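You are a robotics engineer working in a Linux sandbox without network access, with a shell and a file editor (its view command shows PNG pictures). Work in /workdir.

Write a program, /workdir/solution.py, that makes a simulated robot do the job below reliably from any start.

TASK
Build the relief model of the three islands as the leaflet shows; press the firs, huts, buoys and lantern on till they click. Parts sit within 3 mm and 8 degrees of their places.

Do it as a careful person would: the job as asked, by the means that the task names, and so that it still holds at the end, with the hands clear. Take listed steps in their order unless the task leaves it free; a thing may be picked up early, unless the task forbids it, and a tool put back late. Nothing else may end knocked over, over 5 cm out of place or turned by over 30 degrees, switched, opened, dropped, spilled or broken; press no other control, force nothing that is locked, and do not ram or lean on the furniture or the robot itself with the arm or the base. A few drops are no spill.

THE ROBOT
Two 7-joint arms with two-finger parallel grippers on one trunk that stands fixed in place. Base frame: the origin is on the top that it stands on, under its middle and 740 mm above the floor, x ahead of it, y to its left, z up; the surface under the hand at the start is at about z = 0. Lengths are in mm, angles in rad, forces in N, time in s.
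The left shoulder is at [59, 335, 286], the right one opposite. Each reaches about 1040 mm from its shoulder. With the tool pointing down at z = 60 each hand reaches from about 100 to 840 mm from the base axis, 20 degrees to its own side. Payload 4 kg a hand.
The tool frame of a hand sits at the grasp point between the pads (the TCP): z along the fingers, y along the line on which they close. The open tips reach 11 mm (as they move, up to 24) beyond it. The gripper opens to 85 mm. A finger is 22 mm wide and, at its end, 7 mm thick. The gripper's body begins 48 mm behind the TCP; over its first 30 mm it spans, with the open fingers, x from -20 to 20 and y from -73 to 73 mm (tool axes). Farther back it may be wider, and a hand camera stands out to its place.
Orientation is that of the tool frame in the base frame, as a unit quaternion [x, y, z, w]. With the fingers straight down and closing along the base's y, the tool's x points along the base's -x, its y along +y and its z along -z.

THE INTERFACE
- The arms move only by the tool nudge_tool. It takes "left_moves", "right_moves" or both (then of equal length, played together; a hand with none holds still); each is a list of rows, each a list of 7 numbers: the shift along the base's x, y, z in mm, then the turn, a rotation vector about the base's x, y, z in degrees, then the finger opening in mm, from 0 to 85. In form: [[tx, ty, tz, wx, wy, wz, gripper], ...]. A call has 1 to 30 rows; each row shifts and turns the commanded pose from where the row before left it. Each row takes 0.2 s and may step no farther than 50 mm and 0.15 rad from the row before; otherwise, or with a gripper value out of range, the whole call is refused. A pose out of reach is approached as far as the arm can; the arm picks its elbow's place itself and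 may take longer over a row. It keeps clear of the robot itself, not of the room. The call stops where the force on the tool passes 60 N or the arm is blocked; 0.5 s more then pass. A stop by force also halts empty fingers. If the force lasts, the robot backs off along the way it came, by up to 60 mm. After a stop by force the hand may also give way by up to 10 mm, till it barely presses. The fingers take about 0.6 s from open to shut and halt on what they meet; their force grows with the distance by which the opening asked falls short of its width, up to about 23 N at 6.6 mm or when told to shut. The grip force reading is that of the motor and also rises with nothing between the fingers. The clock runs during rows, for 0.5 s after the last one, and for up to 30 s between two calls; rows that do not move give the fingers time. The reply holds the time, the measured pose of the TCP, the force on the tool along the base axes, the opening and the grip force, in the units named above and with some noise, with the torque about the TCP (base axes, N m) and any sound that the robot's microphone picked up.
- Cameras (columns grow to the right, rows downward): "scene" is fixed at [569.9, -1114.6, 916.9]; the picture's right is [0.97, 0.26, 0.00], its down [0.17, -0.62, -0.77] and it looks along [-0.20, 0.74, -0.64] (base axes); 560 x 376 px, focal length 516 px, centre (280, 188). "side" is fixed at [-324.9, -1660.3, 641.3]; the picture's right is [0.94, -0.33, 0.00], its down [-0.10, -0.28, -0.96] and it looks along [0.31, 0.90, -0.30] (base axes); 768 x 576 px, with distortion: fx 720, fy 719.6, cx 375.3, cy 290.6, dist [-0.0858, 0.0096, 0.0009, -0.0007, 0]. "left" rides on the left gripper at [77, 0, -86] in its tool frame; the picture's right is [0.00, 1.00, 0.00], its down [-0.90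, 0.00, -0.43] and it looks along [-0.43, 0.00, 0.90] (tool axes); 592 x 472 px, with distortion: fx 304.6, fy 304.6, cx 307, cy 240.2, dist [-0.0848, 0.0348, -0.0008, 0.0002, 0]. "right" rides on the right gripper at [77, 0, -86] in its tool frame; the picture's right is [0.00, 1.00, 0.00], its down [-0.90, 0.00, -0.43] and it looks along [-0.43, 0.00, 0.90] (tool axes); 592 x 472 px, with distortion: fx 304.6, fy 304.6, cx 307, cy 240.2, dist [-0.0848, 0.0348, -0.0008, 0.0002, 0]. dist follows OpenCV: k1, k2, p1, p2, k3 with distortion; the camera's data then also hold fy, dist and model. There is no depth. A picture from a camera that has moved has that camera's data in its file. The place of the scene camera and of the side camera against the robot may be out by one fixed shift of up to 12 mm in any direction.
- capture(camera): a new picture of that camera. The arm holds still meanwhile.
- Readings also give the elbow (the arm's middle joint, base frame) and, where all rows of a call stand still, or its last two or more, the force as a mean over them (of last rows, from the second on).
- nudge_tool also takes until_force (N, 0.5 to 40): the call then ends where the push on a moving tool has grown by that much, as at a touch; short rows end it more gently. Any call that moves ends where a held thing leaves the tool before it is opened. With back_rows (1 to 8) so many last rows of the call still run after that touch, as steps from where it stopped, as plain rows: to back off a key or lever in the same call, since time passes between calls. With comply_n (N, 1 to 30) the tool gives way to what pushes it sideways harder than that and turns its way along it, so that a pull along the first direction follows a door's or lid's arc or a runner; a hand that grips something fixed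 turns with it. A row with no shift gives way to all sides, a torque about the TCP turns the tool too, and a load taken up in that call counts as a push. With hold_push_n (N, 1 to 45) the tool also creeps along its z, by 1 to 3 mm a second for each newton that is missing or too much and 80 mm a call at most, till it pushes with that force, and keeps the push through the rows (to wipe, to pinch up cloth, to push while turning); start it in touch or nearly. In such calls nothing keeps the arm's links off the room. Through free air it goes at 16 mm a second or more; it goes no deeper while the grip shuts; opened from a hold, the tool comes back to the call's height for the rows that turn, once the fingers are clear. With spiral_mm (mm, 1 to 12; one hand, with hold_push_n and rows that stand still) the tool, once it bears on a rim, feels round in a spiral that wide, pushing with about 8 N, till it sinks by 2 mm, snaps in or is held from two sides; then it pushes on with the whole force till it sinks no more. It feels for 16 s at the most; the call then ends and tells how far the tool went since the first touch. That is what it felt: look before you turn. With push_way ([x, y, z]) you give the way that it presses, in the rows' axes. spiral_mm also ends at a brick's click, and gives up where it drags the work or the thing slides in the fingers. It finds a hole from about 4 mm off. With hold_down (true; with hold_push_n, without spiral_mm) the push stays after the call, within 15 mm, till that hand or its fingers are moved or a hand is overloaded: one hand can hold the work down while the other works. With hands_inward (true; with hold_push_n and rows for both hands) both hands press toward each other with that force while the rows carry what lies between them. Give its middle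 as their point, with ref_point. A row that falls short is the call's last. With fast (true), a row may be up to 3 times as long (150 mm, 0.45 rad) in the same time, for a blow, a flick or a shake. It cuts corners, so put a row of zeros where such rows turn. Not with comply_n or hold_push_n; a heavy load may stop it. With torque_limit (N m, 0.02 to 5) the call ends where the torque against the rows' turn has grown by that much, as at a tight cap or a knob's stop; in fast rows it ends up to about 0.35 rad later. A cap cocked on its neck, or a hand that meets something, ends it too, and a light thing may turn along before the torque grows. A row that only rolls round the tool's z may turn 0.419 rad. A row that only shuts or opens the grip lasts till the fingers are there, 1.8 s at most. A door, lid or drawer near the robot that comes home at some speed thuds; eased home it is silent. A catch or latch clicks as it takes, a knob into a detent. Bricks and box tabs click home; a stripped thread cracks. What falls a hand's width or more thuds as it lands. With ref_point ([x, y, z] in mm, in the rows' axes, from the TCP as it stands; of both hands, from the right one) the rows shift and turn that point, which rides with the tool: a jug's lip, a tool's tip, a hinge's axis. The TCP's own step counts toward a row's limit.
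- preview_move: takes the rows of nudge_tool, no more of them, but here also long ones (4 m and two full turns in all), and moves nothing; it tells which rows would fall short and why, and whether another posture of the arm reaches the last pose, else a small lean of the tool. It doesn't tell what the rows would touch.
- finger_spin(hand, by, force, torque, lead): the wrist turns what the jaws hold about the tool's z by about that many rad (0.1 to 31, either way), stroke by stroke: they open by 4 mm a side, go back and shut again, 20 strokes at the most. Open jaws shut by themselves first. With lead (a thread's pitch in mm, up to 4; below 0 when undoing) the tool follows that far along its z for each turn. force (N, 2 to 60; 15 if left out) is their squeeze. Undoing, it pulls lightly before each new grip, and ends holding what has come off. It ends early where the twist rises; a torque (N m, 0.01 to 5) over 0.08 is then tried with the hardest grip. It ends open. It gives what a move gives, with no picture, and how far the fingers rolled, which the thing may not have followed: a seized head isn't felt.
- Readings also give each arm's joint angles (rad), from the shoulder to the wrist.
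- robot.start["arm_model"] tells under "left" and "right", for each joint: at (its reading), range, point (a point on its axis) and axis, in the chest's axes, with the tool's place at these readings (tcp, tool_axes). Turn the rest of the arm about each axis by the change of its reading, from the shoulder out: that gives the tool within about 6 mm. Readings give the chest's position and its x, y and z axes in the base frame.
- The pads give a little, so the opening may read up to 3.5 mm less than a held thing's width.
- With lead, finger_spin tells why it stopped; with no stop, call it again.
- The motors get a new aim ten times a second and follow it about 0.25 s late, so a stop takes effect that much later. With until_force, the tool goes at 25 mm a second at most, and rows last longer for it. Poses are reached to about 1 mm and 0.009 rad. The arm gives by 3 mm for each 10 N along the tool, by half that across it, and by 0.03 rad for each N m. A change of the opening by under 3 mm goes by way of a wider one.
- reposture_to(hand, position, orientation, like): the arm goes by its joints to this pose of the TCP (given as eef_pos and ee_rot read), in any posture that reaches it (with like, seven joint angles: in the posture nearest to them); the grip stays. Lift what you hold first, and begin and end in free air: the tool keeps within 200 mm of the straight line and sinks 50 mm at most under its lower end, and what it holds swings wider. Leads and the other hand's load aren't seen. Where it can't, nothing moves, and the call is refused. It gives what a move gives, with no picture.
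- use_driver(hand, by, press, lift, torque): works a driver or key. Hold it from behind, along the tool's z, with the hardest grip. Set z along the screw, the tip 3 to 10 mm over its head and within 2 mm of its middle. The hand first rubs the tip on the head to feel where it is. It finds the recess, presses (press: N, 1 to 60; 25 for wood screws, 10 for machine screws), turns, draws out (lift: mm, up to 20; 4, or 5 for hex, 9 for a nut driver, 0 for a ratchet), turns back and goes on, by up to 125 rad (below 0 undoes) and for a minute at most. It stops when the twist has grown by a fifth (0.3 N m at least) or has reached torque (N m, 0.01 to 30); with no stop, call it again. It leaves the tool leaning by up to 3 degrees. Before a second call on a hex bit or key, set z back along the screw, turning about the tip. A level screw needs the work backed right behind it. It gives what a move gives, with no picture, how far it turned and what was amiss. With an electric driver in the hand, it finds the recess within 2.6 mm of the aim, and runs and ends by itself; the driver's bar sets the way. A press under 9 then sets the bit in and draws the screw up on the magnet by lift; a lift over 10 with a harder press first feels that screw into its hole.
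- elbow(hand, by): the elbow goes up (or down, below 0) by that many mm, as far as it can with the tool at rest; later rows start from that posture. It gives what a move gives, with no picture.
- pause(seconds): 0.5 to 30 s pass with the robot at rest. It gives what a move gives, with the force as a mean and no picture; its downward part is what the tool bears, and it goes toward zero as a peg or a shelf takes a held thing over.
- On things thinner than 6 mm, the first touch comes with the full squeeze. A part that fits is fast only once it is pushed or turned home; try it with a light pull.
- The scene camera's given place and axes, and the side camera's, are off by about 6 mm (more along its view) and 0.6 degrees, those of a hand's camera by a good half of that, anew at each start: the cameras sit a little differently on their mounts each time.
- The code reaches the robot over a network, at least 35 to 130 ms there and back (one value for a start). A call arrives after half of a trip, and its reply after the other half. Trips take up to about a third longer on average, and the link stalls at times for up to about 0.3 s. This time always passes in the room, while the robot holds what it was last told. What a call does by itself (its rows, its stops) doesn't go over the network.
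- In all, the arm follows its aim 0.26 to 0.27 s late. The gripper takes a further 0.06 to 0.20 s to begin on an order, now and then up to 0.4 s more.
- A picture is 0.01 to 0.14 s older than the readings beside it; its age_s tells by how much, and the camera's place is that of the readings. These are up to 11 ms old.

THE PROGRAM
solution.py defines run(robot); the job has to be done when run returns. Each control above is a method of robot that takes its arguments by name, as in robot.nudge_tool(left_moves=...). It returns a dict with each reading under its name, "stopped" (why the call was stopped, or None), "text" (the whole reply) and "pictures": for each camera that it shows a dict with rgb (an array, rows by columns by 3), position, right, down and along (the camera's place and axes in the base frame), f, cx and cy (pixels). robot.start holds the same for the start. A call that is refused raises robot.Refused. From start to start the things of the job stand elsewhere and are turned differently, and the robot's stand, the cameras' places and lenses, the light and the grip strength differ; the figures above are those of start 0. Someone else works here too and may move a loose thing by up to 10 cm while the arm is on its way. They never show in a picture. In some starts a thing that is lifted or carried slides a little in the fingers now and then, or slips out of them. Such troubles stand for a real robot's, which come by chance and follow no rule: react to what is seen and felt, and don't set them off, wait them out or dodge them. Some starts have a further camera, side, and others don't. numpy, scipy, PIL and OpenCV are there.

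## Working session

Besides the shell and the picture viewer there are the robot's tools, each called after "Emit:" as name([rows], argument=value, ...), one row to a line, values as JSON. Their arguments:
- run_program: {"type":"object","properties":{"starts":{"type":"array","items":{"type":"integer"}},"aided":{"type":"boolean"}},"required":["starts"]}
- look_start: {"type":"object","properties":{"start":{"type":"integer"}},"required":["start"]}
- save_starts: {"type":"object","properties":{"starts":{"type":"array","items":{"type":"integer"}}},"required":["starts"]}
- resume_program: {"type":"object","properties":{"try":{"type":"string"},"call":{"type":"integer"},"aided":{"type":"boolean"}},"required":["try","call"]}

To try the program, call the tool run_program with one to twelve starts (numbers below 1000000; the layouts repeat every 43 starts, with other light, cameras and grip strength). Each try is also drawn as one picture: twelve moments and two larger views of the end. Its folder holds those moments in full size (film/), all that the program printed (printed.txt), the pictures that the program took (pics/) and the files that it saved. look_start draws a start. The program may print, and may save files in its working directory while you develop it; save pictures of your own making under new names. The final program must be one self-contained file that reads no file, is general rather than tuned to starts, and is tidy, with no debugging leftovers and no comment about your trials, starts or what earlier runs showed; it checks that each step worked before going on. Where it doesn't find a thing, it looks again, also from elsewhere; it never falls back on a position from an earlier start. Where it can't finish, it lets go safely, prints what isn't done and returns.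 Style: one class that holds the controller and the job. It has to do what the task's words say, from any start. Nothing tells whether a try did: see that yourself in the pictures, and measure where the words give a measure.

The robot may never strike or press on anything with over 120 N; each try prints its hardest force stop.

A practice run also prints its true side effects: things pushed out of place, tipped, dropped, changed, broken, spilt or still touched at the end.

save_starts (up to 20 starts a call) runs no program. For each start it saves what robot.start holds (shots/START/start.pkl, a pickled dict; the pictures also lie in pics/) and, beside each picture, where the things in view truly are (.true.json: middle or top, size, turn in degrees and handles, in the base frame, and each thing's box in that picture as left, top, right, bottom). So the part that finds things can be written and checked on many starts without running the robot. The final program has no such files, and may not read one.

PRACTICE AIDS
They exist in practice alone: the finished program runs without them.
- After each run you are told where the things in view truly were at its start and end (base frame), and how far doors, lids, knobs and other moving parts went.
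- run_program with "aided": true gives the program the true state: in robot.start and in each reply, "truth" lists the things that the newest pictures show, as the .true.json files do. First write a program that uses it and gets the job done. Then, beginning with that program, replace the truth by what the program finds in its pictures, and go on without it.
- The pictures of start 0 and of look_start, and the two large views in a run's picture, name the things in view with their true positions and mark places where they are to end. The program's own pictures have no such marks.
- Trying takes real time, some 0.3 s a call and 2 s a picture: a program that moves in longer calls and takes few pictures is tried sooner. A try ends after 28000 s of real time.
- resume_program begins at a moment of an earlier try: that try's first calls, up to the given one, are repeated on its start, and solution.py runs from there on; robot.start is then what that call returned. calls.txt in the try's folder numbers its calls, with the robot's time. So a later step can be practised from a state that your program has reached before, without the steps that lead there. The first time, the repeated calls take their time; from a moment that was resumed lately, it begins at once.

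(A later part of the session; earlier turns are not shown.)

```bash
cd /workdir; mkdir -p dev view; python3 -c "
import json,cv2,numpy as np
for s in range(40):
    d=json.load(open(f'shots/{s}/pics/000_scene.true.json'))
    print(s,' | '.join('%s %d,%d y%d %s'%(''.join(w[:3] for w in t['name'].split()[:2]),t['centre'][0],t['centre'][1],t['yaw'],'x'.join(str(int(v)) for v in t['size'])) for t in d['things']))
ims=[cv2.imread(f'shots/{s}/pics/000_scene.png') for s in range(12)]
print([i.shape for i in ims])
ims=[cv2.resize(i,(560,376)) for i in ims]
cv2.imwrite('view/a.png',np.vstack([np.hstack(ims[i*3:i*3+3]) for i in range(4)]))
"
```

```text
0 blusea 295,-132 y-91 280x190x104 | lonsan 247,-394 y-85 172x56x11 | lonmea 457,-125 y-87 144x47x11 | lonfor 133,38 y-138 91x39x11 | lonhil 412,180 y-4 71x30x11 | rousan 286,107 y-150 100x56x11 | roumea 88,-206 y-112 80x47x11 | rouroc 451,-293 y-77 62x38x11 | ovasan 456,53 y-84 112x52x11 | ovamea 446,-487 y-140 87x39x11 | ligtow 138,-370 y-104 26x26x44 | oramod 306,299 y165 46x18x20 | purmod 86,160 y-105 46x18x20 | modfir 332,-450 y-133 21x21x38 | modfir 211,235 y-165 21x21x38 | modfir 355,-382 y135 21x21x38
1 blusea 344,-30 y-91 280x190x104 | lonsan 312,-413 y-4 172x56x11 | lonmea 489,-31 y-91 144x47x11 | lonfor 315,160 y175 91x39x11 | lonhil 504,382 y34 71x30x11 | rousan 80,207 y27 100x56x11 | roumea 304,-253 y-98 80x47x11 | rouroc 551,-265 y-6 62x38x11 | ovasan 487,133 y-94 112x52x11 | ovamea 485,-169 y-94 87x39x11 | ligtow 191,-402 y-12 26x26x44 | oramod 490,224 y-19 46x18x20 | purmod 224,160 y57 46x18x20 | modfir 402,-243 y-150 21x21x38 | modfir 190,282 y130 21x21x38 | modfir 532,-409 y43 21x21x38
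2 blusea 345,-204 y-90 280x190x104 | lonsan 282,-657 y-35 172x56x11 | lonmea 491,-217 y-92 144x47x11 | lonfor 531,80 y-9 91x39x11 | lonhil 135,135 y-100 71x30x11 | rousan 346,51 y179 100x56x11 | roumea 261,-524 y15 80x47x11 | rouroc 464,-496 y143 62x38x11 | ovasan 487,-47 y-87 112x52x11 | ovamea 232,-409 y-173 87x39x11 | ligtow 391,-392 y151 26x26x44 | oramod 158,-282 y153 46x18x20 | purmod 211,-41 y84 46x18x20 | modfir 382,-524 y129 21x21x38 | modfir 249,90 y106 21x21x38 | modfir 408,-624 y-93 21x21x38
3 blusea 338,-226 y-90 280x190x104 | lonsan 326,-546 y179 172x56x11 | lonmea 480,-218 y-89 144x47x11 | lonfor 100,-12 y115 91x39x11 | lonhil 358,34 y90 71x30x11 | rousan 155,150 y-29 100x56x11 | roumea 333,-451 y-107 80x47x11 | rouroc 443,-461 y2 62x38x11 | ovasan 484,-73 y-93 112x52x11 | ovamea 480,-368 y-89 87x39x11 | ligtow 134,-449 y-72 26x26x44 | oramod 542,55 y154 46x18x20 | purmod 265,94 y-46 46x18x20 | modfir 560,-508 y-174 21x21x38 | modfir 382,-51 y-52 21x21x38 | modfir 243,-489 y86 21x21x38
4 blusea 332,-120 y-90 280x190x104 | lonsan 240,-376 y-90 172x56x11 | lonmea 488,-113 y-88 144x47x11 | lonfor 177,69 y111 91x39x11 | lonhil 156,-116 y-73 71x30x11 | rousan 509,234 y21 100x56x11 | roumea 381,-377 y159 80x47x11 | rouroc 500,-260 y-95 62x38x11 | ovasan 481,37 y-96 112x52x11 | ovamea 518,-420 y158 87x39x11 | ligtow 259,-521 y-125 26x26x44 | oramod 347,89 y3 46x18x20 | purmod 193,155 y-7 46x18x20 | modfir 160,-224 y4 21x21x38 | modfir 188,-22 y59 21x21x38 | modfir 182,-430 y-119 21x21x38
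5 blusea 322,-219 y-93 280x190x104 | lonsan 163,-597 y-99 172x56x11 | lonmea 475,-227 y-82 144x47x11 | lonfor 97,-107 y81 91x39x11 | lonhil 213,208 y173 71x30x11 | rousan 195,93 y-78 100x56x11 | roumea 512,-511 y-160 80x47x11 | rouroc 251,-592 y-116 62x38x11 | ovasan 349,10 y-123 112x52x11 | ovamea 466,-409 y-90 87x39x11 | ligtow 343,-443 y-129 26x26x44 | oramod 170,-206 y132 46x18x20 | purmod 389,108 y173 46x18x20 | modfir 174,-398 y125 21x21x38 | modfir 589,76 y-50 21x21x38 | modfir 287,-408 y142 21x21x38
6 blusea 330,-104 y-88 280x190x104 | lonsan 532,-426 y-3 172x56x11 | lonmea 486,-130 y-97 144x47x11 | lonfor 300,263 y-16 91x39x11 | lonhil 313,173 y-3 71x30x11 | rousan 169,112 y-14 100x56x11 | roumea 328,-333 y-123 80x47x11 | rouroc 418,-330 y83 62x38x11 | ovasan 484,63 y-81 112x52x11 | ovamea 494,-279 y-91 87x39x11 | ligtow 146,-350 y90 26x26x44 | oramod 401,180 y-128 46x18x20 | purmod 378,94 y138 46x18x20 | modfir 563,-300 y6 21x21x38 | modfir 513,213 y176 21x21x38 | modfir 390,-478 y-73 21x21x38
7 blusea 314,-530 y-93 280x190x104 | lonsan 246,-786 y-84 172x56x11 | lonmea 520,-870 y-3 144x47x11 | lonfor 155,-547 y111 91x39x11 | lonhil 575,-227 y-107 71x30x11 | rousan 232,-136 y-143 100x56x11 | roumea 105,-728 y110 80x47x11 | rouroc 408,-756 y-22 62x38x11 | ovasan 462,-376 y-84 112x52x11 | ovamea 476,-658 y-71 87x39x11 | ligtow 312,-820 y-7 26x26x44 | oramod 283,-329 y144 46x18x20 | purmod 36,-131 y104 46x18x20 | modfir 327,-708 y-102 21x21x38 | modfir 250,-233 y-104 21x21x38 | modfir 78,-829 y77 21x21x38
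8 blusea 336,-222 y-89 280x190x104 | lonsan 270,-477 y-89 172x56x11 | lonmea 483,-229 y-91 144x47x11 | lonfor 322,-21 y-169 91x39x11 | lonhil 328,86 y3 71x30x11 | rousan 219,62 y-13 100x56x11 | roumea 143,-579 y165 80x47x11 | rouroc 384,-638 y87 62x38x11 | ovasan 484,-60 y-91 112x52x11 | ovamea 381,-456 y-73 87x39x11 | ligtow 27,-435 y99 26x26x44 | oramod 324,196 y-33 46x18x20 | purmod 148,188 y-109 46x18x20 | modfir 181,-402 y152 21x21x38 | modfir 441,36 y124 21x21x38 | modfir 321,-599 y-136 21x21x38
9 blusea 332,-20 y-90 280x190x104 | lonsan 197,-261 y179 172x56x11 | lonmea 477,-16 y-90 144x47x11 | lonfor 390,186 y175 91x39x11 | lonhil 221,294 y60 71x30x11 | rousan 127,-81 y-65 100x56x11 | roumea 359,-245 y-178 80x47x11 | rouroc 420,-427 y-133 62x38x11 | ovasan 481,137 y-89 112x52x11 | ovamea 487,-212 y-85 87x39x11 | ligtow 406,-323 y-27 26x26x44 | oramod 254,193 y108 46x18x20 | purmod 525,325 y-14 46x18x20 | modfir 419,-192 y72 21x21x38 | modfir 342,262 y126 21x21x38 | modfir 428,-261 y-174 21x21x38
10 blusea 332,-320 y-90 280x190x104 | lonsan 205,-707 y-25 172x56x11 | lonmea 480,-318 y-90 144x47x11 | lonfor 329,-119 y150 91x39x11 | lonhil 295,-23 y178 71x30x11 | rousan 83,-190 y14 100x56x11 | roumea 527,-592 y-23 80x47x11 | rouroc 314,-563 y149 62x38x11 | ovasan 473,-165 y-89 112x52x11 | ovamea 483,-473 y-96 87x39x11 | ligtow 142,-602 y-17 26x26x44 | oramod 121,-6 y-10 46x18x20 | purmod 585,-13 y171 46x18x20 | modfir 120,-451 y-108 21x21x38 | modfir 80,62 y-36 21x21x38 | modfir 441,-614 y147 21x21x38
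11 blusea 246,63 y-132 280x190x104 | lonsan 206,-227 y111 172x56x11 | lonmea 459,37 y-89 144x47x11 | lonfor 348,272 y179 91x39x11 | lonhil 405,480 y-145 71x30x11 | rousan 250,486 y113 100x56x11 | roumea 394,-155 y0 80x47x11 | rouroc 442,-382 y-96 62x38x11 | ovasan 483,245 y-75 112x52x11 | ovamea 530,-257 y159 87x39x11 | ligtow 487,-94 y-57 26x26x44 | oramod 287,372 y-118 46x18x20 | purmod 170,297 y156 46x18x20 | modfir 396,-218 y97 21x21x38 | modfir 517,427 y-104 21x21x38 | modfir 317,-173 y54 21x21x38
12 blusea 333,-726 y-92 280x190x104 | lonsan 349,-980 y179 172x56x11 | lonmea 490,-715 y-86 144x47x11 | lonfor 153,-446 y-20 91x39x11 | lonhil 379,-292 y-41 71x30x11 | rousan 83,-653 y57 100x56x11 | roumea 208,-1117 y130 80x47x11 | rouroc 542,-1013 y-43 62x38x11 | ovasan 487,-555 y-89 112x52x11 | ovamea 378,-1160 y-76 87x39x11 | ligtow 44,-963 y168 26x26x44 | oramod 185,-326 y-121 46x18x20 | purmod 352,-386 y-134 46x18x20 | modfir 151,-829 y-59 21x21x38 | modfir 374,-467 y164 21x21x38 | modfir 473,-1006 y171 21x21x38
13 blusea 305,-110 y-87 280x190x104 | lonsan 185,-476 y-142 172x56x11 | lonmea 457,-121 y-81 144x47x11 | lonfor 540,196 y-114 91x39x11 | lonhil 254,105 y149 71x30x11 | rousan 115,141 y-17 100x56x11 | roumea 307,-322 y172 80x47x11 | rouroc 505,-386 y-75 62x38x11 | ovasan 461,39 y-82 112x52x11 | ovamea 476,-277 y-109 87x39x11 | ligtow 337,-465 y-64 26x26x44 | oramod 379,327 y39 46x18x20 | purmod 162,-16 y80 46x18x20 | modfir 442,-487 y-73 21x21x38 | modfir 265,206 y5 21x21x38 | modfir 438,-378 y-94 21x21x38
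14 blusea 326,-106 y-91 280x190x104 | lonsan 175,-321 y89 172x56x11 | lonmea 477,-183 y89 144x47x11 | lonfor 417,152 y-96 91x39x11 | lonhil 115,116 y-148 71x30x11 | rousan 242,114 y-92 100x56x11 | roumea 289,-317 y-90 80x47x11 | rouroc 384,-363 y167 62x38x11 | ovasan 477,26 y-90 112x52x11 | ovamea 525,-467 y168 87x39x11 | ligtow 304,-419 y34 26x26x44 | oramod 343,80 y14 46x18x20 | purmod 323,199 y-145 46x18x20 | modfir 132,-154 y-122 21x21x38 | modfir 366,138 y-168 21x21x38 | modfir 504,-396 y-26 21x21x38
15 blusea 248,-449 y-90 280x190x104 | lonsan 221,-804 y-89 172x56x11 | lonmea 407,-456 y-87 144x47x11 | lonfor 325,-186 y-177 91x39x11 | lonhil 204,-203 y108 71x30x11 | rousan 77,-551 y108 100x56x11 | roumea 355,-655 y-101 80x47x11 | rouroc 203,-660 y-35 62x38x11 | ovasan 401,-303 y-78 112x52x11 | ovamea 430,-618 y-89 87x39x11 | ligtow 281,-676 y-59 26x26x44 | oramod 119,-232 y29 46x18x20 | purmod 454,-180 y-127 46x18x20 | modfir 548,-711 y-34 21x21x38 | modfir 88,-430 y83 21x21x38 | modfir 418,-806 y137 21x21x38
16 blusea 335,11 y-90 280x190x104 | lonsan 179,-253 y-109 172x56x11 | lonmea 488,40 y-83 144x47x11 | lonfor 340,200 y178 91x39x11 | lonhil 404,323 y-79 71x30x11 | rousan 265,335 y-38 100x56x11 | roumea 160,-10 y19 80x47x11 | rouroc 390,-236 y-151 62x38x11 | ovasan 476,200 y-92 112x52x11 | ovamea 323,-332 y125 87x39x11 | ligtow 412,-332 y7 26x26x44 | oramod 124,121 y-177 46x18x20 | purmod 198,149 y-19 46x18x20 | modfir 179,-104 y-74 21x21x38 | modfir 543,263 y153 21x21x38 | modfir 497,-165 y-94 21x21x38
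17 blusea 332,-220 y-90 280x190x104 | lonsan 187,-494 y-9 172x56x11 | lonmea 482,-224 y-88 144x47x11 | lonfor 360,-10 y76 91x39x11 | lonhil 234,89 y-46 71x30x11 | rousan 131,-5 y-171 100x56x11 | roumea 329,-439 y-92 80x47x11 | rouroc 456,-489 y-168 62x38x11 | ovasan 473,-40 y-87 112x52x11 | ovamea 471,-376 y-102 87x39x11 | ligtow 261,-416 y65 26x26x44 | oramod 352,137 y175 46x18x20 | purmod 87,99 y-150 46x18x20 | modfir 176,-610 y30 21x21x38 | modfir 191,211 y94 21x21x38 | modfir 407,-595 y174 21x21x38
18 blusea 332,-620 y-90 280x190x104 | lonsan 108,-847 y-45 172x56x11 | lonmea 476,-628 y-84 144x47x11 | lonfor 502,-299 y64 91x39x11 | lonhil 390,-409 y29 71x30x11 | rousan 115,-441 y165 100x56x11 | roumea 159,-597 y33 80x47x11 | rouroc 440,-1001 y-47 62x38x11 | ovasan 478,-455 y-93 112x52x11 | ovamea 402,-830 y-119 87x39x11 | ligtow 149,-699 y-16 26x26x44 | oramod 188,-301 y-27 46x18x20 | purmod 255,-369 y117 46x18x20 | modfir 260,-896 y98 21x21x38 | modfir 353,-272 y15 21x21x38 | modfir 374,-947 y132 21x21x38
19 blusea 258,-513 y-165 280x190x104 | lonsan 138,-845 y-173 172x56x11 | lonmea 466,-571 y-98 144x47x11 | lonfor 322,-260 y-64 91x39x11 | lonhil 191,-277 y-165 71x30x11 | rousan 66,-157 y-43 100x56x11 | roumea 228,-985 y151 80x47x11 | rouroc 464,-755 y-54 62x38x11 | ovasan 472,-370 y-101 112x52x11 | ovamea 477,-893 y137 87x39x11 | ligtow 113,-747 y-42 26x26x44 | oramod 629,-234 y5 46x18x20 | purmod 458,-125 y-71 46x18x20 | modfir 206,-696 y108 21x21x38 | modfir 214,-348 y177 21x21x38 | modfir 376,-815 y-115 21x21x38
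20 blusea 343,-212 y-90 280x190x104 | lonsan 126,-466 y14 172x56x11 | lonmea 189,-152 y-91 144x47x11 | lonfor 308,20 y-111 91x39x11 | lonhil 159,102 y-176 71x30x11 | rousan 155,15 y-177 100x56x11 | roumea 415,-592 y15 80x47x11 | rouroc 271,-493 y-125 62x38x11 | ovasan 482,-59 y-91 112x52x11 | ovamea 485,-344 y-92 87x39x11 | ligtow 564,-532 y-91 26x26x44 | oramod 411,178 y-148 46x18x20 | purmod 571,43 y-69 46x18x20 | modfir 203,-587 y58 21x21x38 | modfir 237,89 y176 21x21x38 | modfir 521,-518 y58 21x21x38
21 blusea 328,-318 y-89 280x190x104 | lonsan 53,-511 y59 172x56x11 | lonmea 469,-305 y-87 144x47x11 | lonfor 213,-118 y-166 91x39x11 | lonhil 328,-92 y-118 71x30x11 | rousan 161,-275 y96 100x56x11 | roumea 423,-654 y83 80x47x11 | rouroc 126,-740 y174 62x38x11 | ovasan 484,-160 y-91 112x52x11 | ovamea 245,-622 y103 87x39x11 | ligtow 494,-522 y59 26x26x44 | oramod 387,29 y63 46x18x20 | purmod 404,-55 y129 46x18x20 | modfir 299,-516 y-55 21x21x38 | modfir 114,-132 y-95 21x21x38 | modfir 170,-462 y117 21x21x38
22 blusea 343,97 y-91 280x190x104 | lonsan 161,-172 y-172 172x56x11 | lonmea 494,79 y-80 144x47x11 | lonfor 400,438 y-113 91x39x11 | lonhil 223,283 y-14 71x30x11 | rousan 61,480 y1 100x56x11 | roumea 243,-281 y173 80x47x11 | rouroc 493,-33 y-176 62x38x11 | ovasan 492,295 y-82 112x52x11 | ovamea 454,-303 y8 87x39x11 | ligtow 355,-112 y-135 26x26x44 | oramod 550,418 y126 46x18x20 | purmod 212,423 y43 46x18x20 | modfir 117,12 y-175 21x21x38 | modfir 151,93 y-117 21x21x38 | modfir 189,45 y-107 21x21x38
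23 blusea 332,-420 y-90 280x190x104 | lonsan 136,-676 y-176 172x56x11 | lonmea 489,-407 y-90 144x47x11 | lonfor 305,-193 y-15 91x39x11 | lonhil 415,-149 y159 71x30x11 | rousan 176,-263 y-69 100x56x11 | roumea 230,-781 y-150 80x47x11 | rouroc 178,-465 y-105 62x38x11 | ovasan 484,-260 y-91 112x52x11 | ovamea 582,-740 y86 87x39x11 | ligtow 519,-702 y-111 26x26x44 | oramod 546,-160 y90 46x18x20 | purmod 275,-48 y-25 46x18x20 | modfir 368,-643 y94 21x21x38 | modfir 159,-23 y4 21x21x38 | modfir 327,-644 y49 21x21x38
24 blusea 271,-170 y-86 280x190x104 | lonsan 93,-453 y-173 172x56x11 | lonmea 446,-112 y-75 144x47x11 | lonfor 425,292 y47 91x39x11 | lonhil 374,94 y-119 71x30x11 | rousan 262,191 y91 100x56x11 | roumea 292,-425 y76 80x47x11 | rouroc 465,-237 y12 62x38x11 | ovasan 459,108 y-96 112x52x11 | ovamea 501,-492 y125 87x39x11 | ligtow 103,-76 y67 26x26x44 | oramod 85,211 y125 46x18x20 | purmod 156,103 y61 46x18x20 | modfir 375,-583 y-24 21x21x38 | modfir 364,13 y-28 21x21x38 | modfir 319,-535 y129 21x21x38
25 blusea 338,-26 y-88 280x190x104 | lonsan 212,-425 y162 172x56x11 | lonmea 498,-15 y-91 144x47x11 | lonfor 458,383 y145 91x39x11 | lonhil 252,413 y-12 71x30x11 | rousan 118,154 y-66 100x56x11 | roumea 119,-190 y51 80x47x11 | rouroc 500,-309 y20 62x38x11 | ovasan 494,144 y-84 112x52x11 | ovamea 507,-418 y-25 87x39x11 | ligtow 298,-244 y34 26x26x44 | oramod 411,261 y-37 46x18x20 | purmod 178,-81 y156 46x18x20 | modfir 382,-333 y7 21x21x38 | modfir 339,158 y-130 21x21x38 | modfir 342,-329 y166 21x21x38
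26 blusea 308,-323 y-90 280x190x104 | lonsan 147,-718 y147 172x56x11 | lonmea 480,-320 y-77 144x47x11 | lonfor 87,-186 y104 91x39x11 | lonhil 381,-131 y30 71x30x11 | rousan 235,-81 y-94 100x56x11 | roumea 339,-550 y-117 80x47x11 | rouroc 207,-510 y-152 62x38x11 | ovasan 485,-166 y-77 112x52x11 | ovamea 498,-463 y-79 87x39x11 | ligtow 441,-475 y173 26x26x44 | oramod 239,15 y-34 46x18x20 | purmod 363,37 y-144 46x18x20 | modfir 136,-493 y-136 21x21x38 | modfir 73,44 y-33 21x21x38 | modfir 113,-393 y46 21x21x38
27 blusea 337,-23 y-88 280x190x104 | lonsan 380,-452 y5 172x56x11 | lonmea 482,-24 y-88 144x47x11 | lonfor 147,171 y73 91x39x11 | lonhil 398,198 y-30 71x30x11 | rousan 230,280 y-96 100x56x11 | roumea 316,-249 y-91 80x47x11 | rouroc 140,-36 y-125 62x38x11 | ovasan 482,140 y-94 112x52x11 | ovamea 231,-287 y86 87x39x11 | ligtow 200,-167 y-125 26x26x44 | oramod 327,295 y92 46x18x20 | purmod 233,167 y-64 46x18x20 | modfir 134,-391 y-8 21x21x38 | modfir 141,367 y109 21x21x38 | modfir 388,-272 y-66 21x21x38
28 blusea 282,30 y-90 280x190x104 | lonsan 190,-233 y-94 172x56x11 | lonmea 429,26 y-90 144x47x11 | lonfor 136,22 y-105 91x39x11 | lonhil 209,361 y112 71x30x11 | rousan 34,144 y52 100x56x11 | roumea 267,-225 y-91 80x47x11 | rouroc 357,-161 y82 62x38x11 | ovasan 370,244 y-91 112x52x11 | ovamea 435,-169 y72 87x39x11 | ligtow 302,-308 y-136 26x26x44 | oramod 407,400 y63 46x18x20 | purmod 197,281 y24 46x18x20 | modfir 414,-347 y79 21x21x38 | modfir 116,517 y-91 21x21x38 | modfir 358,-298 y149 21x21x38
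29 blusea 315,-11 y-89 280x190x104 | lonsan 525,-366 y57 172x56x11 | lonmea 455,-24 y-90 144x47x11 | lonfor 143,101 y167 91x39x11 | lonhil 295,280 y47 71x30x11 | rousan 179,239 y-129 100x56x11 | roumea 378,-341 y98 80x47x11 | rouroc 123,-60 y-34 62x38x11 | ovasan 472,139 y-103 112x52x11 | ovamea 392,-219 y-125 87x39x11 | ligtow 277,-393 y-150 26x26x44 | oramod 302,182 y127 46x18x20 | purmod 489,419 y-79 46x18x20 | modfir 280,-185 y52 21x21x38 | modfir 390,211 y-38 21x21x38 | modfir 142,-124 y-112 21x21x38
30 blusea 325,-311 y-90 280x190x104 | lonsan 96,-512 y56 172x56x11 | lonmea 469,-369 y-92 144x47x11 | lonfor 179,-105 y110 91x39x11 | lonhil 388,-25 y142 71x30x11 | rousan 291,-101 y-83 100x56x11 | roumea 248,-796 y131 80x47x11 | rouroc 420,-557 y60 62x38x11 | ovasan 482,-178 y-92 112x52x11 | ovamea 511,-632 y-91 87x39x11 | ligtow 240,-604 y-15 26x26x44 | oramod 112,4 y157 46x18x20 | purmod 544,-25 y-36 46x18x20 | modfir 155,-374 y127 21x21x38 | modfir 467,-82 y-160 21x21x38 | modfir 291,-522 y-155 21x21x38
31 blusea 269,-52 y3 280x190x104 | lonsan 234,-321 y-176 172x56x11 | lonmea 499,-31 y-91 144x47x11 | lonfor 140,137 y-24 91x39x11 | lonhil 242,248 y-27 71x30x11 | rousan 289,353 y-169 100x56x11 | roumea 573,-315 y-80 80x47x11 | rouroc 402,-477 y-128 62x38x11 | ovasan 472,152 y-71 112x52x11 | ovamea 490,-187 y-73 87x39x11 | ligtow 371,-211 y153 26x26x44 | oramod 323,255 y73 46x18x20 | purmod 52,110 y-107 46x18x20 | modfir 186,-187 y21 21x21x38 | modfir 229,88 y-35 21x21x38 | modfir 444,-283 y57 21x21x38
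32 blusea 332,-120 y-90 280x190x104 | lonsan 227,-380 y-85 172x56x11 | lonmea 477,-126 y-90 144x47x11 | lonfor 379,127 y90 91x39x11 | lonhil 140,-51 y29 71x30x11 | rousan 483,233 y92 100x56x11 | roumea 339,-325 y-99 80x47x11 | rouroc 453,-491 y-116 62x38x11 | ovasan 492,63 y-97 112x52x11 | ovamea 464,-289 y-88 87x39x11 | ligtow 439,-394 y122 26x26x44 | oramod 241,162 y59 46x18x20 | purmod 332,285 y-146 46x18x20 | modfir 91,-208 y-56 21x21x38 | modfir 89,125 y-50 21x21x38 | modfir 344,-429 y18 21x21x38
33 blusea 334,85 y-90 280x190x104 | lonsan 260,-310 y175 172x56x11 | lonmea 484,84 y-86 144x47x11 | lonfor 468,368 y-176 91x39x11 | lonhil 492,465 y-173 71x30x11 | rousan 209,359 y78 100x56x11 | roumea 331,-206 y-56 80x47x11 | rouroc 140,-185 y161 62x38x11 | ovasan 484,240 y-91 112x52x11 | ovamea 470,-69 y-100 87x39x11 | ligtow 302,-102 y-71 26x26x44 | oramod 365,388 y-4 46x18x20 | purmod 353,447 y138 46x18x20 | modfir 82,14 y149 21x21x38 | modfir 140,244 y159 21x21x38 | modfir 449,-170 y167 21x21x38
34 blusea 332,-420 y-90 280x190x104 | lonsan 118,-548 y49 172x56x11 | lonmea 489,-421 y-93 144x47x11 | lonfor 423,-188 y-88 91x39x11 | lonhil 529,-94 y-21 71x30x11 | rousan 222,-117 y32 100x56x11 | roumea 149,-837 y27 80x47x11 | rouroc 302,-771 y174 62x38x11 | ovasan 501,-235 y-91 112x52x11 | ovamea 475,-650 y-109 87x39x11 | ligtow 271,-830 y-34 26x26x44 | oramod 297,-35 y-9 46x18x20 | purmod 140,-293 y103 46x18x20 | modfir 483,-740 y-137 21x21x38 | modfir 129,-387 y-149 21x21x38 | modfir 490,-803 y-169 21x21x38
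35 blusea 337,70 y-89 280x190x104 | lonsan 240,-176 y-90 172x56x11 | lonmea 479,90 y-91 144x47x11 | lonfor 440,409 y-7 91x39x11 | lonhil 265,356 y11 71x30x11 | rousan 126,179 y-159 100x56x11 | roumea 412,-211 y92 80x47x11 | rouroc 158,-48 y164 62x38x11 | ovasan 487,246 y-84 112x52x11 | ovamea 515,-76 y-89 87x39x11 | ligtow 132,-139 y-72 26x26x44 | oramod 309,467 y-68 46x18x20 | purmod 416,292 y3 46x18x20 | modfir 116,84 y-11 21x21x38 | modfir 463,462 y179 21x21x38 | modfir 343,-210 y-51 21x21x38
36 blusea 323,-119 y-90 280x190x104 | lonsan 259,-365 y-98 172x56x11 | lonmea 469,-114 y-87 144x47x11 | lonfor 373,89 y102 91x39x11 | lonhil 483,164 y-165 71x30x11 | rousan 162,-64 y-95 100x56x11 | roumea 345,-378 y90 80x47x11 | rouroc 457,-434 y-157 62x38x11 | ovasan 462,42 y-89 112x52x11 | ovamea 507,-262 y-93 87x39x11 | ligtow 464,-498 y-22 26x26x44 | oramod 134,71 y-138 46x18x20 | purmod 351,301 y12 46x18x20 | modfir 308,-521 y-116 21x21x38 | modfir 310,171 y95 21x21x38 | modfir 433,-348 y-128 21x21x38
37 blusea 282,-270 y-90 280x190x104 | lonsan 194,-519 y-89 172x56x11 | lonmea 434,-263 y-84 144x47x11 | lonfor 181,-49 y99 91x39x11 | lonhil 165,124 y-115 71x30x11 | rousan 35,-177 y-120 100x56x11 | roumea 447,-598 y-34 80x47x11 | rouroc -17,-432 y-155 62x38x11 | ovasan 431,-104 y-92 112x52x11 | ovamea 377,-474 y-80 87x39x11 | ligtow 257,-479 y143 26x26x44 | oramod 254,45 y-134 46x18x20 | purmod 353,-42 y35 46x18x20 | modfir 350,-619 y-123 21x21x38 | modfir 545,-20 y160 21x21x38 | modfir 76,-652 y63 21x21x38
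38 blusea 320,-123 y-92 280x190x104 | lonsan 118,-116 y117 172x56x11 | lonmea 468,-122 y-96 144x47x11 | lonfor 559,213 y-73 91x39x11 | lonhil 370,136 y-30 71x30x11 | rousan 172,97 y11 100x56x11 | roumea 219,-417 y-102 80x47x11 | rouroc 411,-426 y-13 62x38x11 | ovasan 503,33 y-90 112x52x11 | ovamea 489,-294 y-72 87x39x11 | ligtow 362,-359 y-149 26x26x44 | oramod 489,123 y-167 46x18x20 | purmod 263,241 y39 46x18x20 | modfir 366,-603 y18 21x21x38 | modfir 141,27 y63 21x21x38 | modfir 283,-355 y-174 21x21x38
39 blusea 332,-220 y-90 280x190x104 | lonsan 198,-517 y176 172x56x11 | lonmea 478,-209 y-84 144x47x11 | lonfor 267,47 y-19 91x39x11 | lonhil 459,203 y-175 71x30x11 | rousan 456,71 y2 100x56x11 | roumea 589,-513 y-130 80x47x11 | rouroc 103,-226 y13 62x38x11 | ovasan 484,-60 y-91 112x52x11 | ovamea 472,-377 y-94 87x39x11 | ligtow 322,-436 y60 26x26x44 | oramod 324,-30 y-171 46x18x20 | purmod 98,190 y-157 46x18x20 | modfir 138,-581 y16 21x21x38 | modfir 154,-31 y121 21x21x38 | modfir 382,-438 y-151 21x21x38
[(376, 560, 3), (376, 560, 3), (376, 560, 3), (376, 560, 3), (376, 560, 3), (376, 560, 3), (376, 560, 3), (376, 560, 3), (376, 560, 3), (376, 560, 3), (376, 560, 3), (376, 560, 3)]
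```

View /workdir/view/a.png

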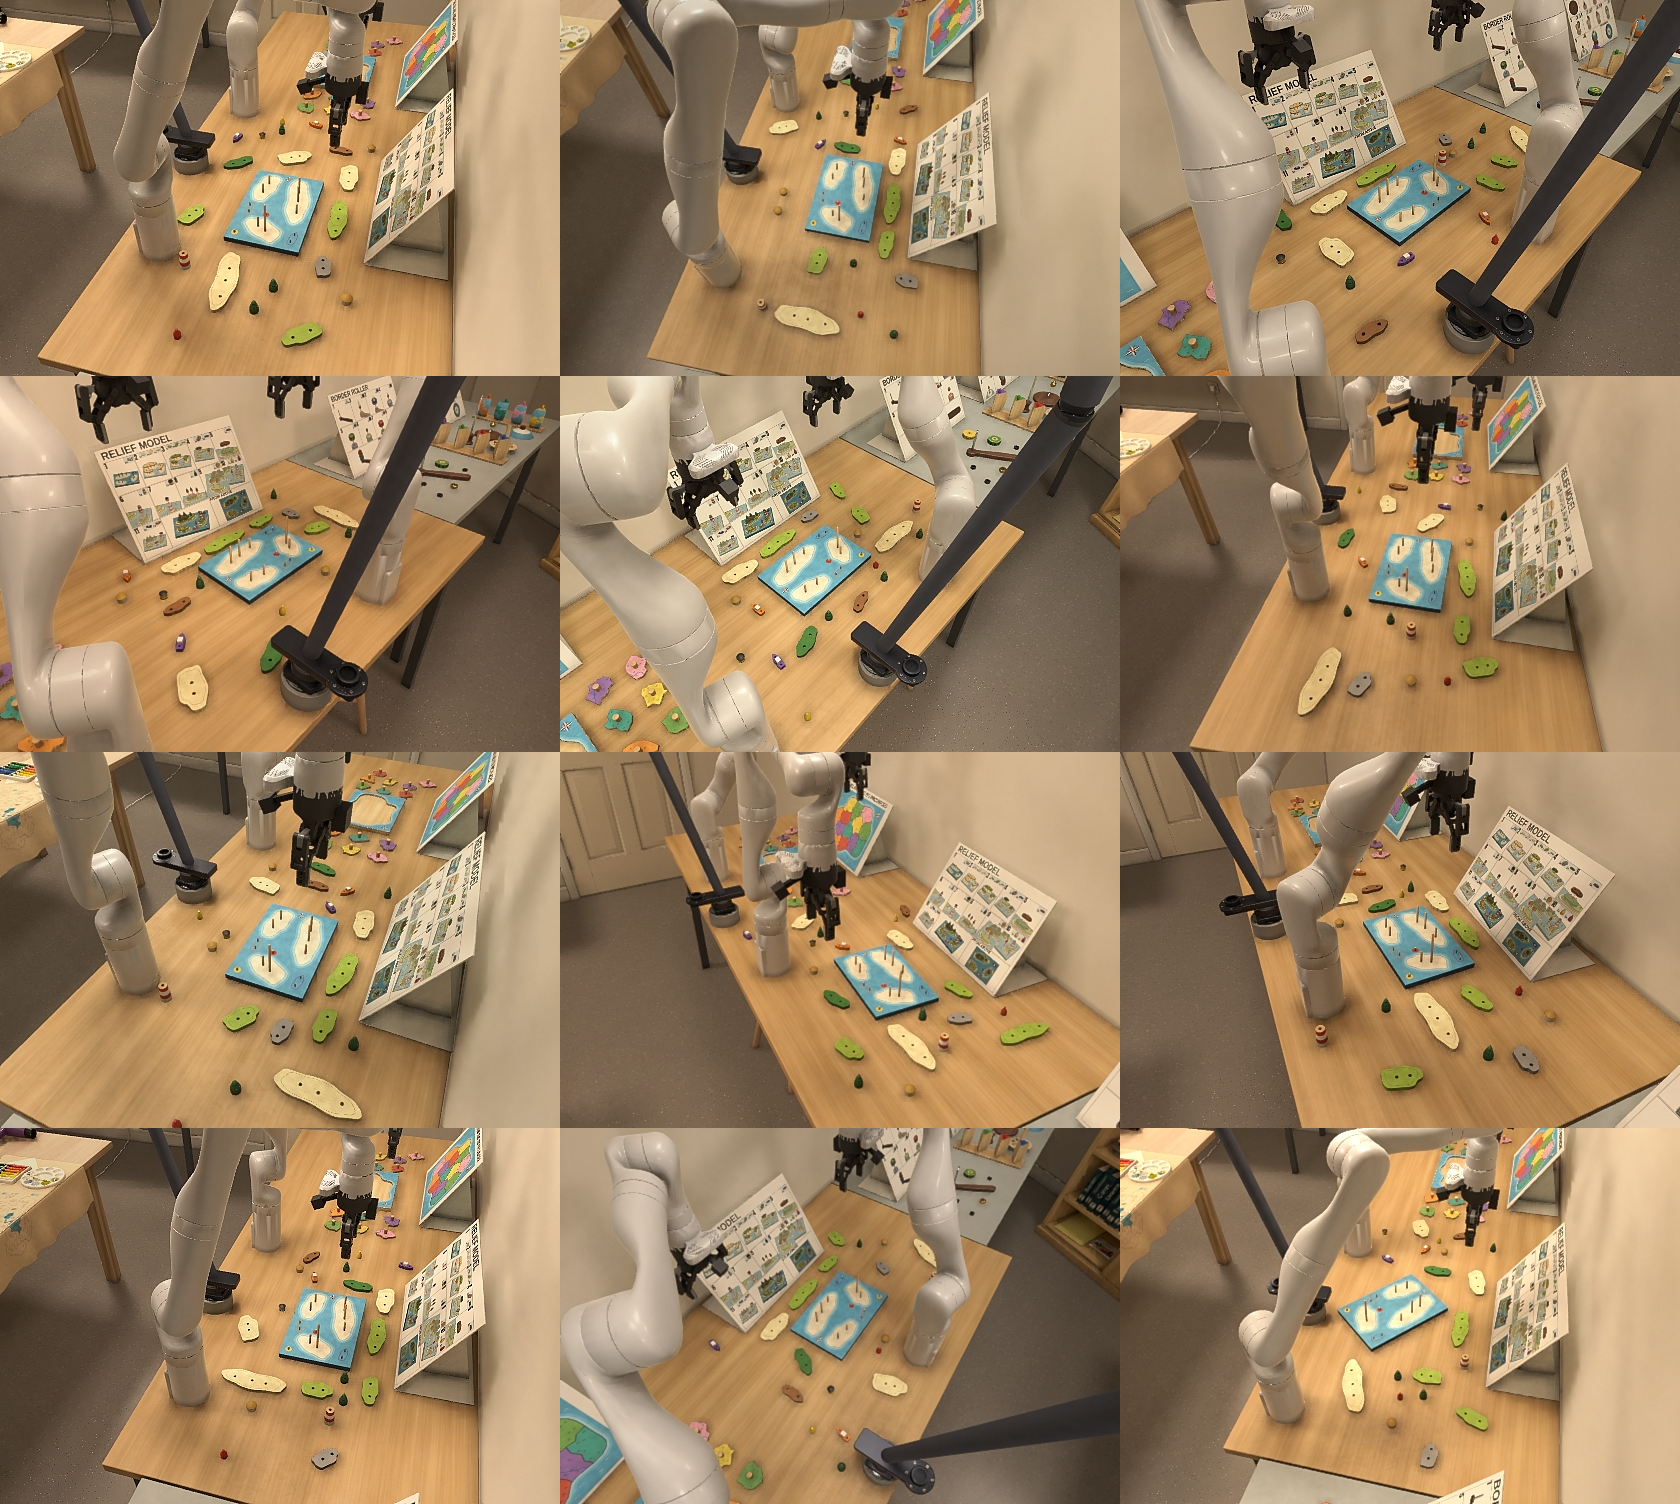

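Emit:
save_starts(starts=[40,41,42,43,44,45,55,86,98])

```text
shots/40: start.pkl, pics/000_scene.true.json, pics/000_right.true.json, pics/000_left.true.json, pics/000_side.true.json
shots/41: start.pkl, pics/000_scene.true.json, pics/000_right.true.json, pics/000_left.true.json, pics/000_side.true.json
shots/42: start.pkl, pics/000_scene.true.json, pics/000_right.true.json, pics/000_left.true.json, pics/000_side.true.json
shots/43: start.pkl, pics/000_scene.true.json, pics/000_right.true.json, pics/000_left.true.json, pics/000_side.true.json
shots/44: start.pkl, pics/000_scene.true.json, pics/000_right.true.json, pics/000_left.true.json, pics/000_side.true.json
shots/45: start.pkl, pics/000_scene.true.json, pics/000_right.true.json, pics/000_left.true.json, pics/000_side.true.json
shots/55: start.pkl, pics/000_scene.true.json, pics/000_right.true.json, pics/000_left.true.json, pics/000_side.true.json
shots/86: start.pkl, pics/000_scene.true.json, pics/000_right.true.json, pics/000_left.true.json, pics/000_side.true.json
shots/98: start.pkl, pics/000_scene.true.json, pics/000_right.true.json, pics/000_left.true.json, pics/000_side.true.json
```

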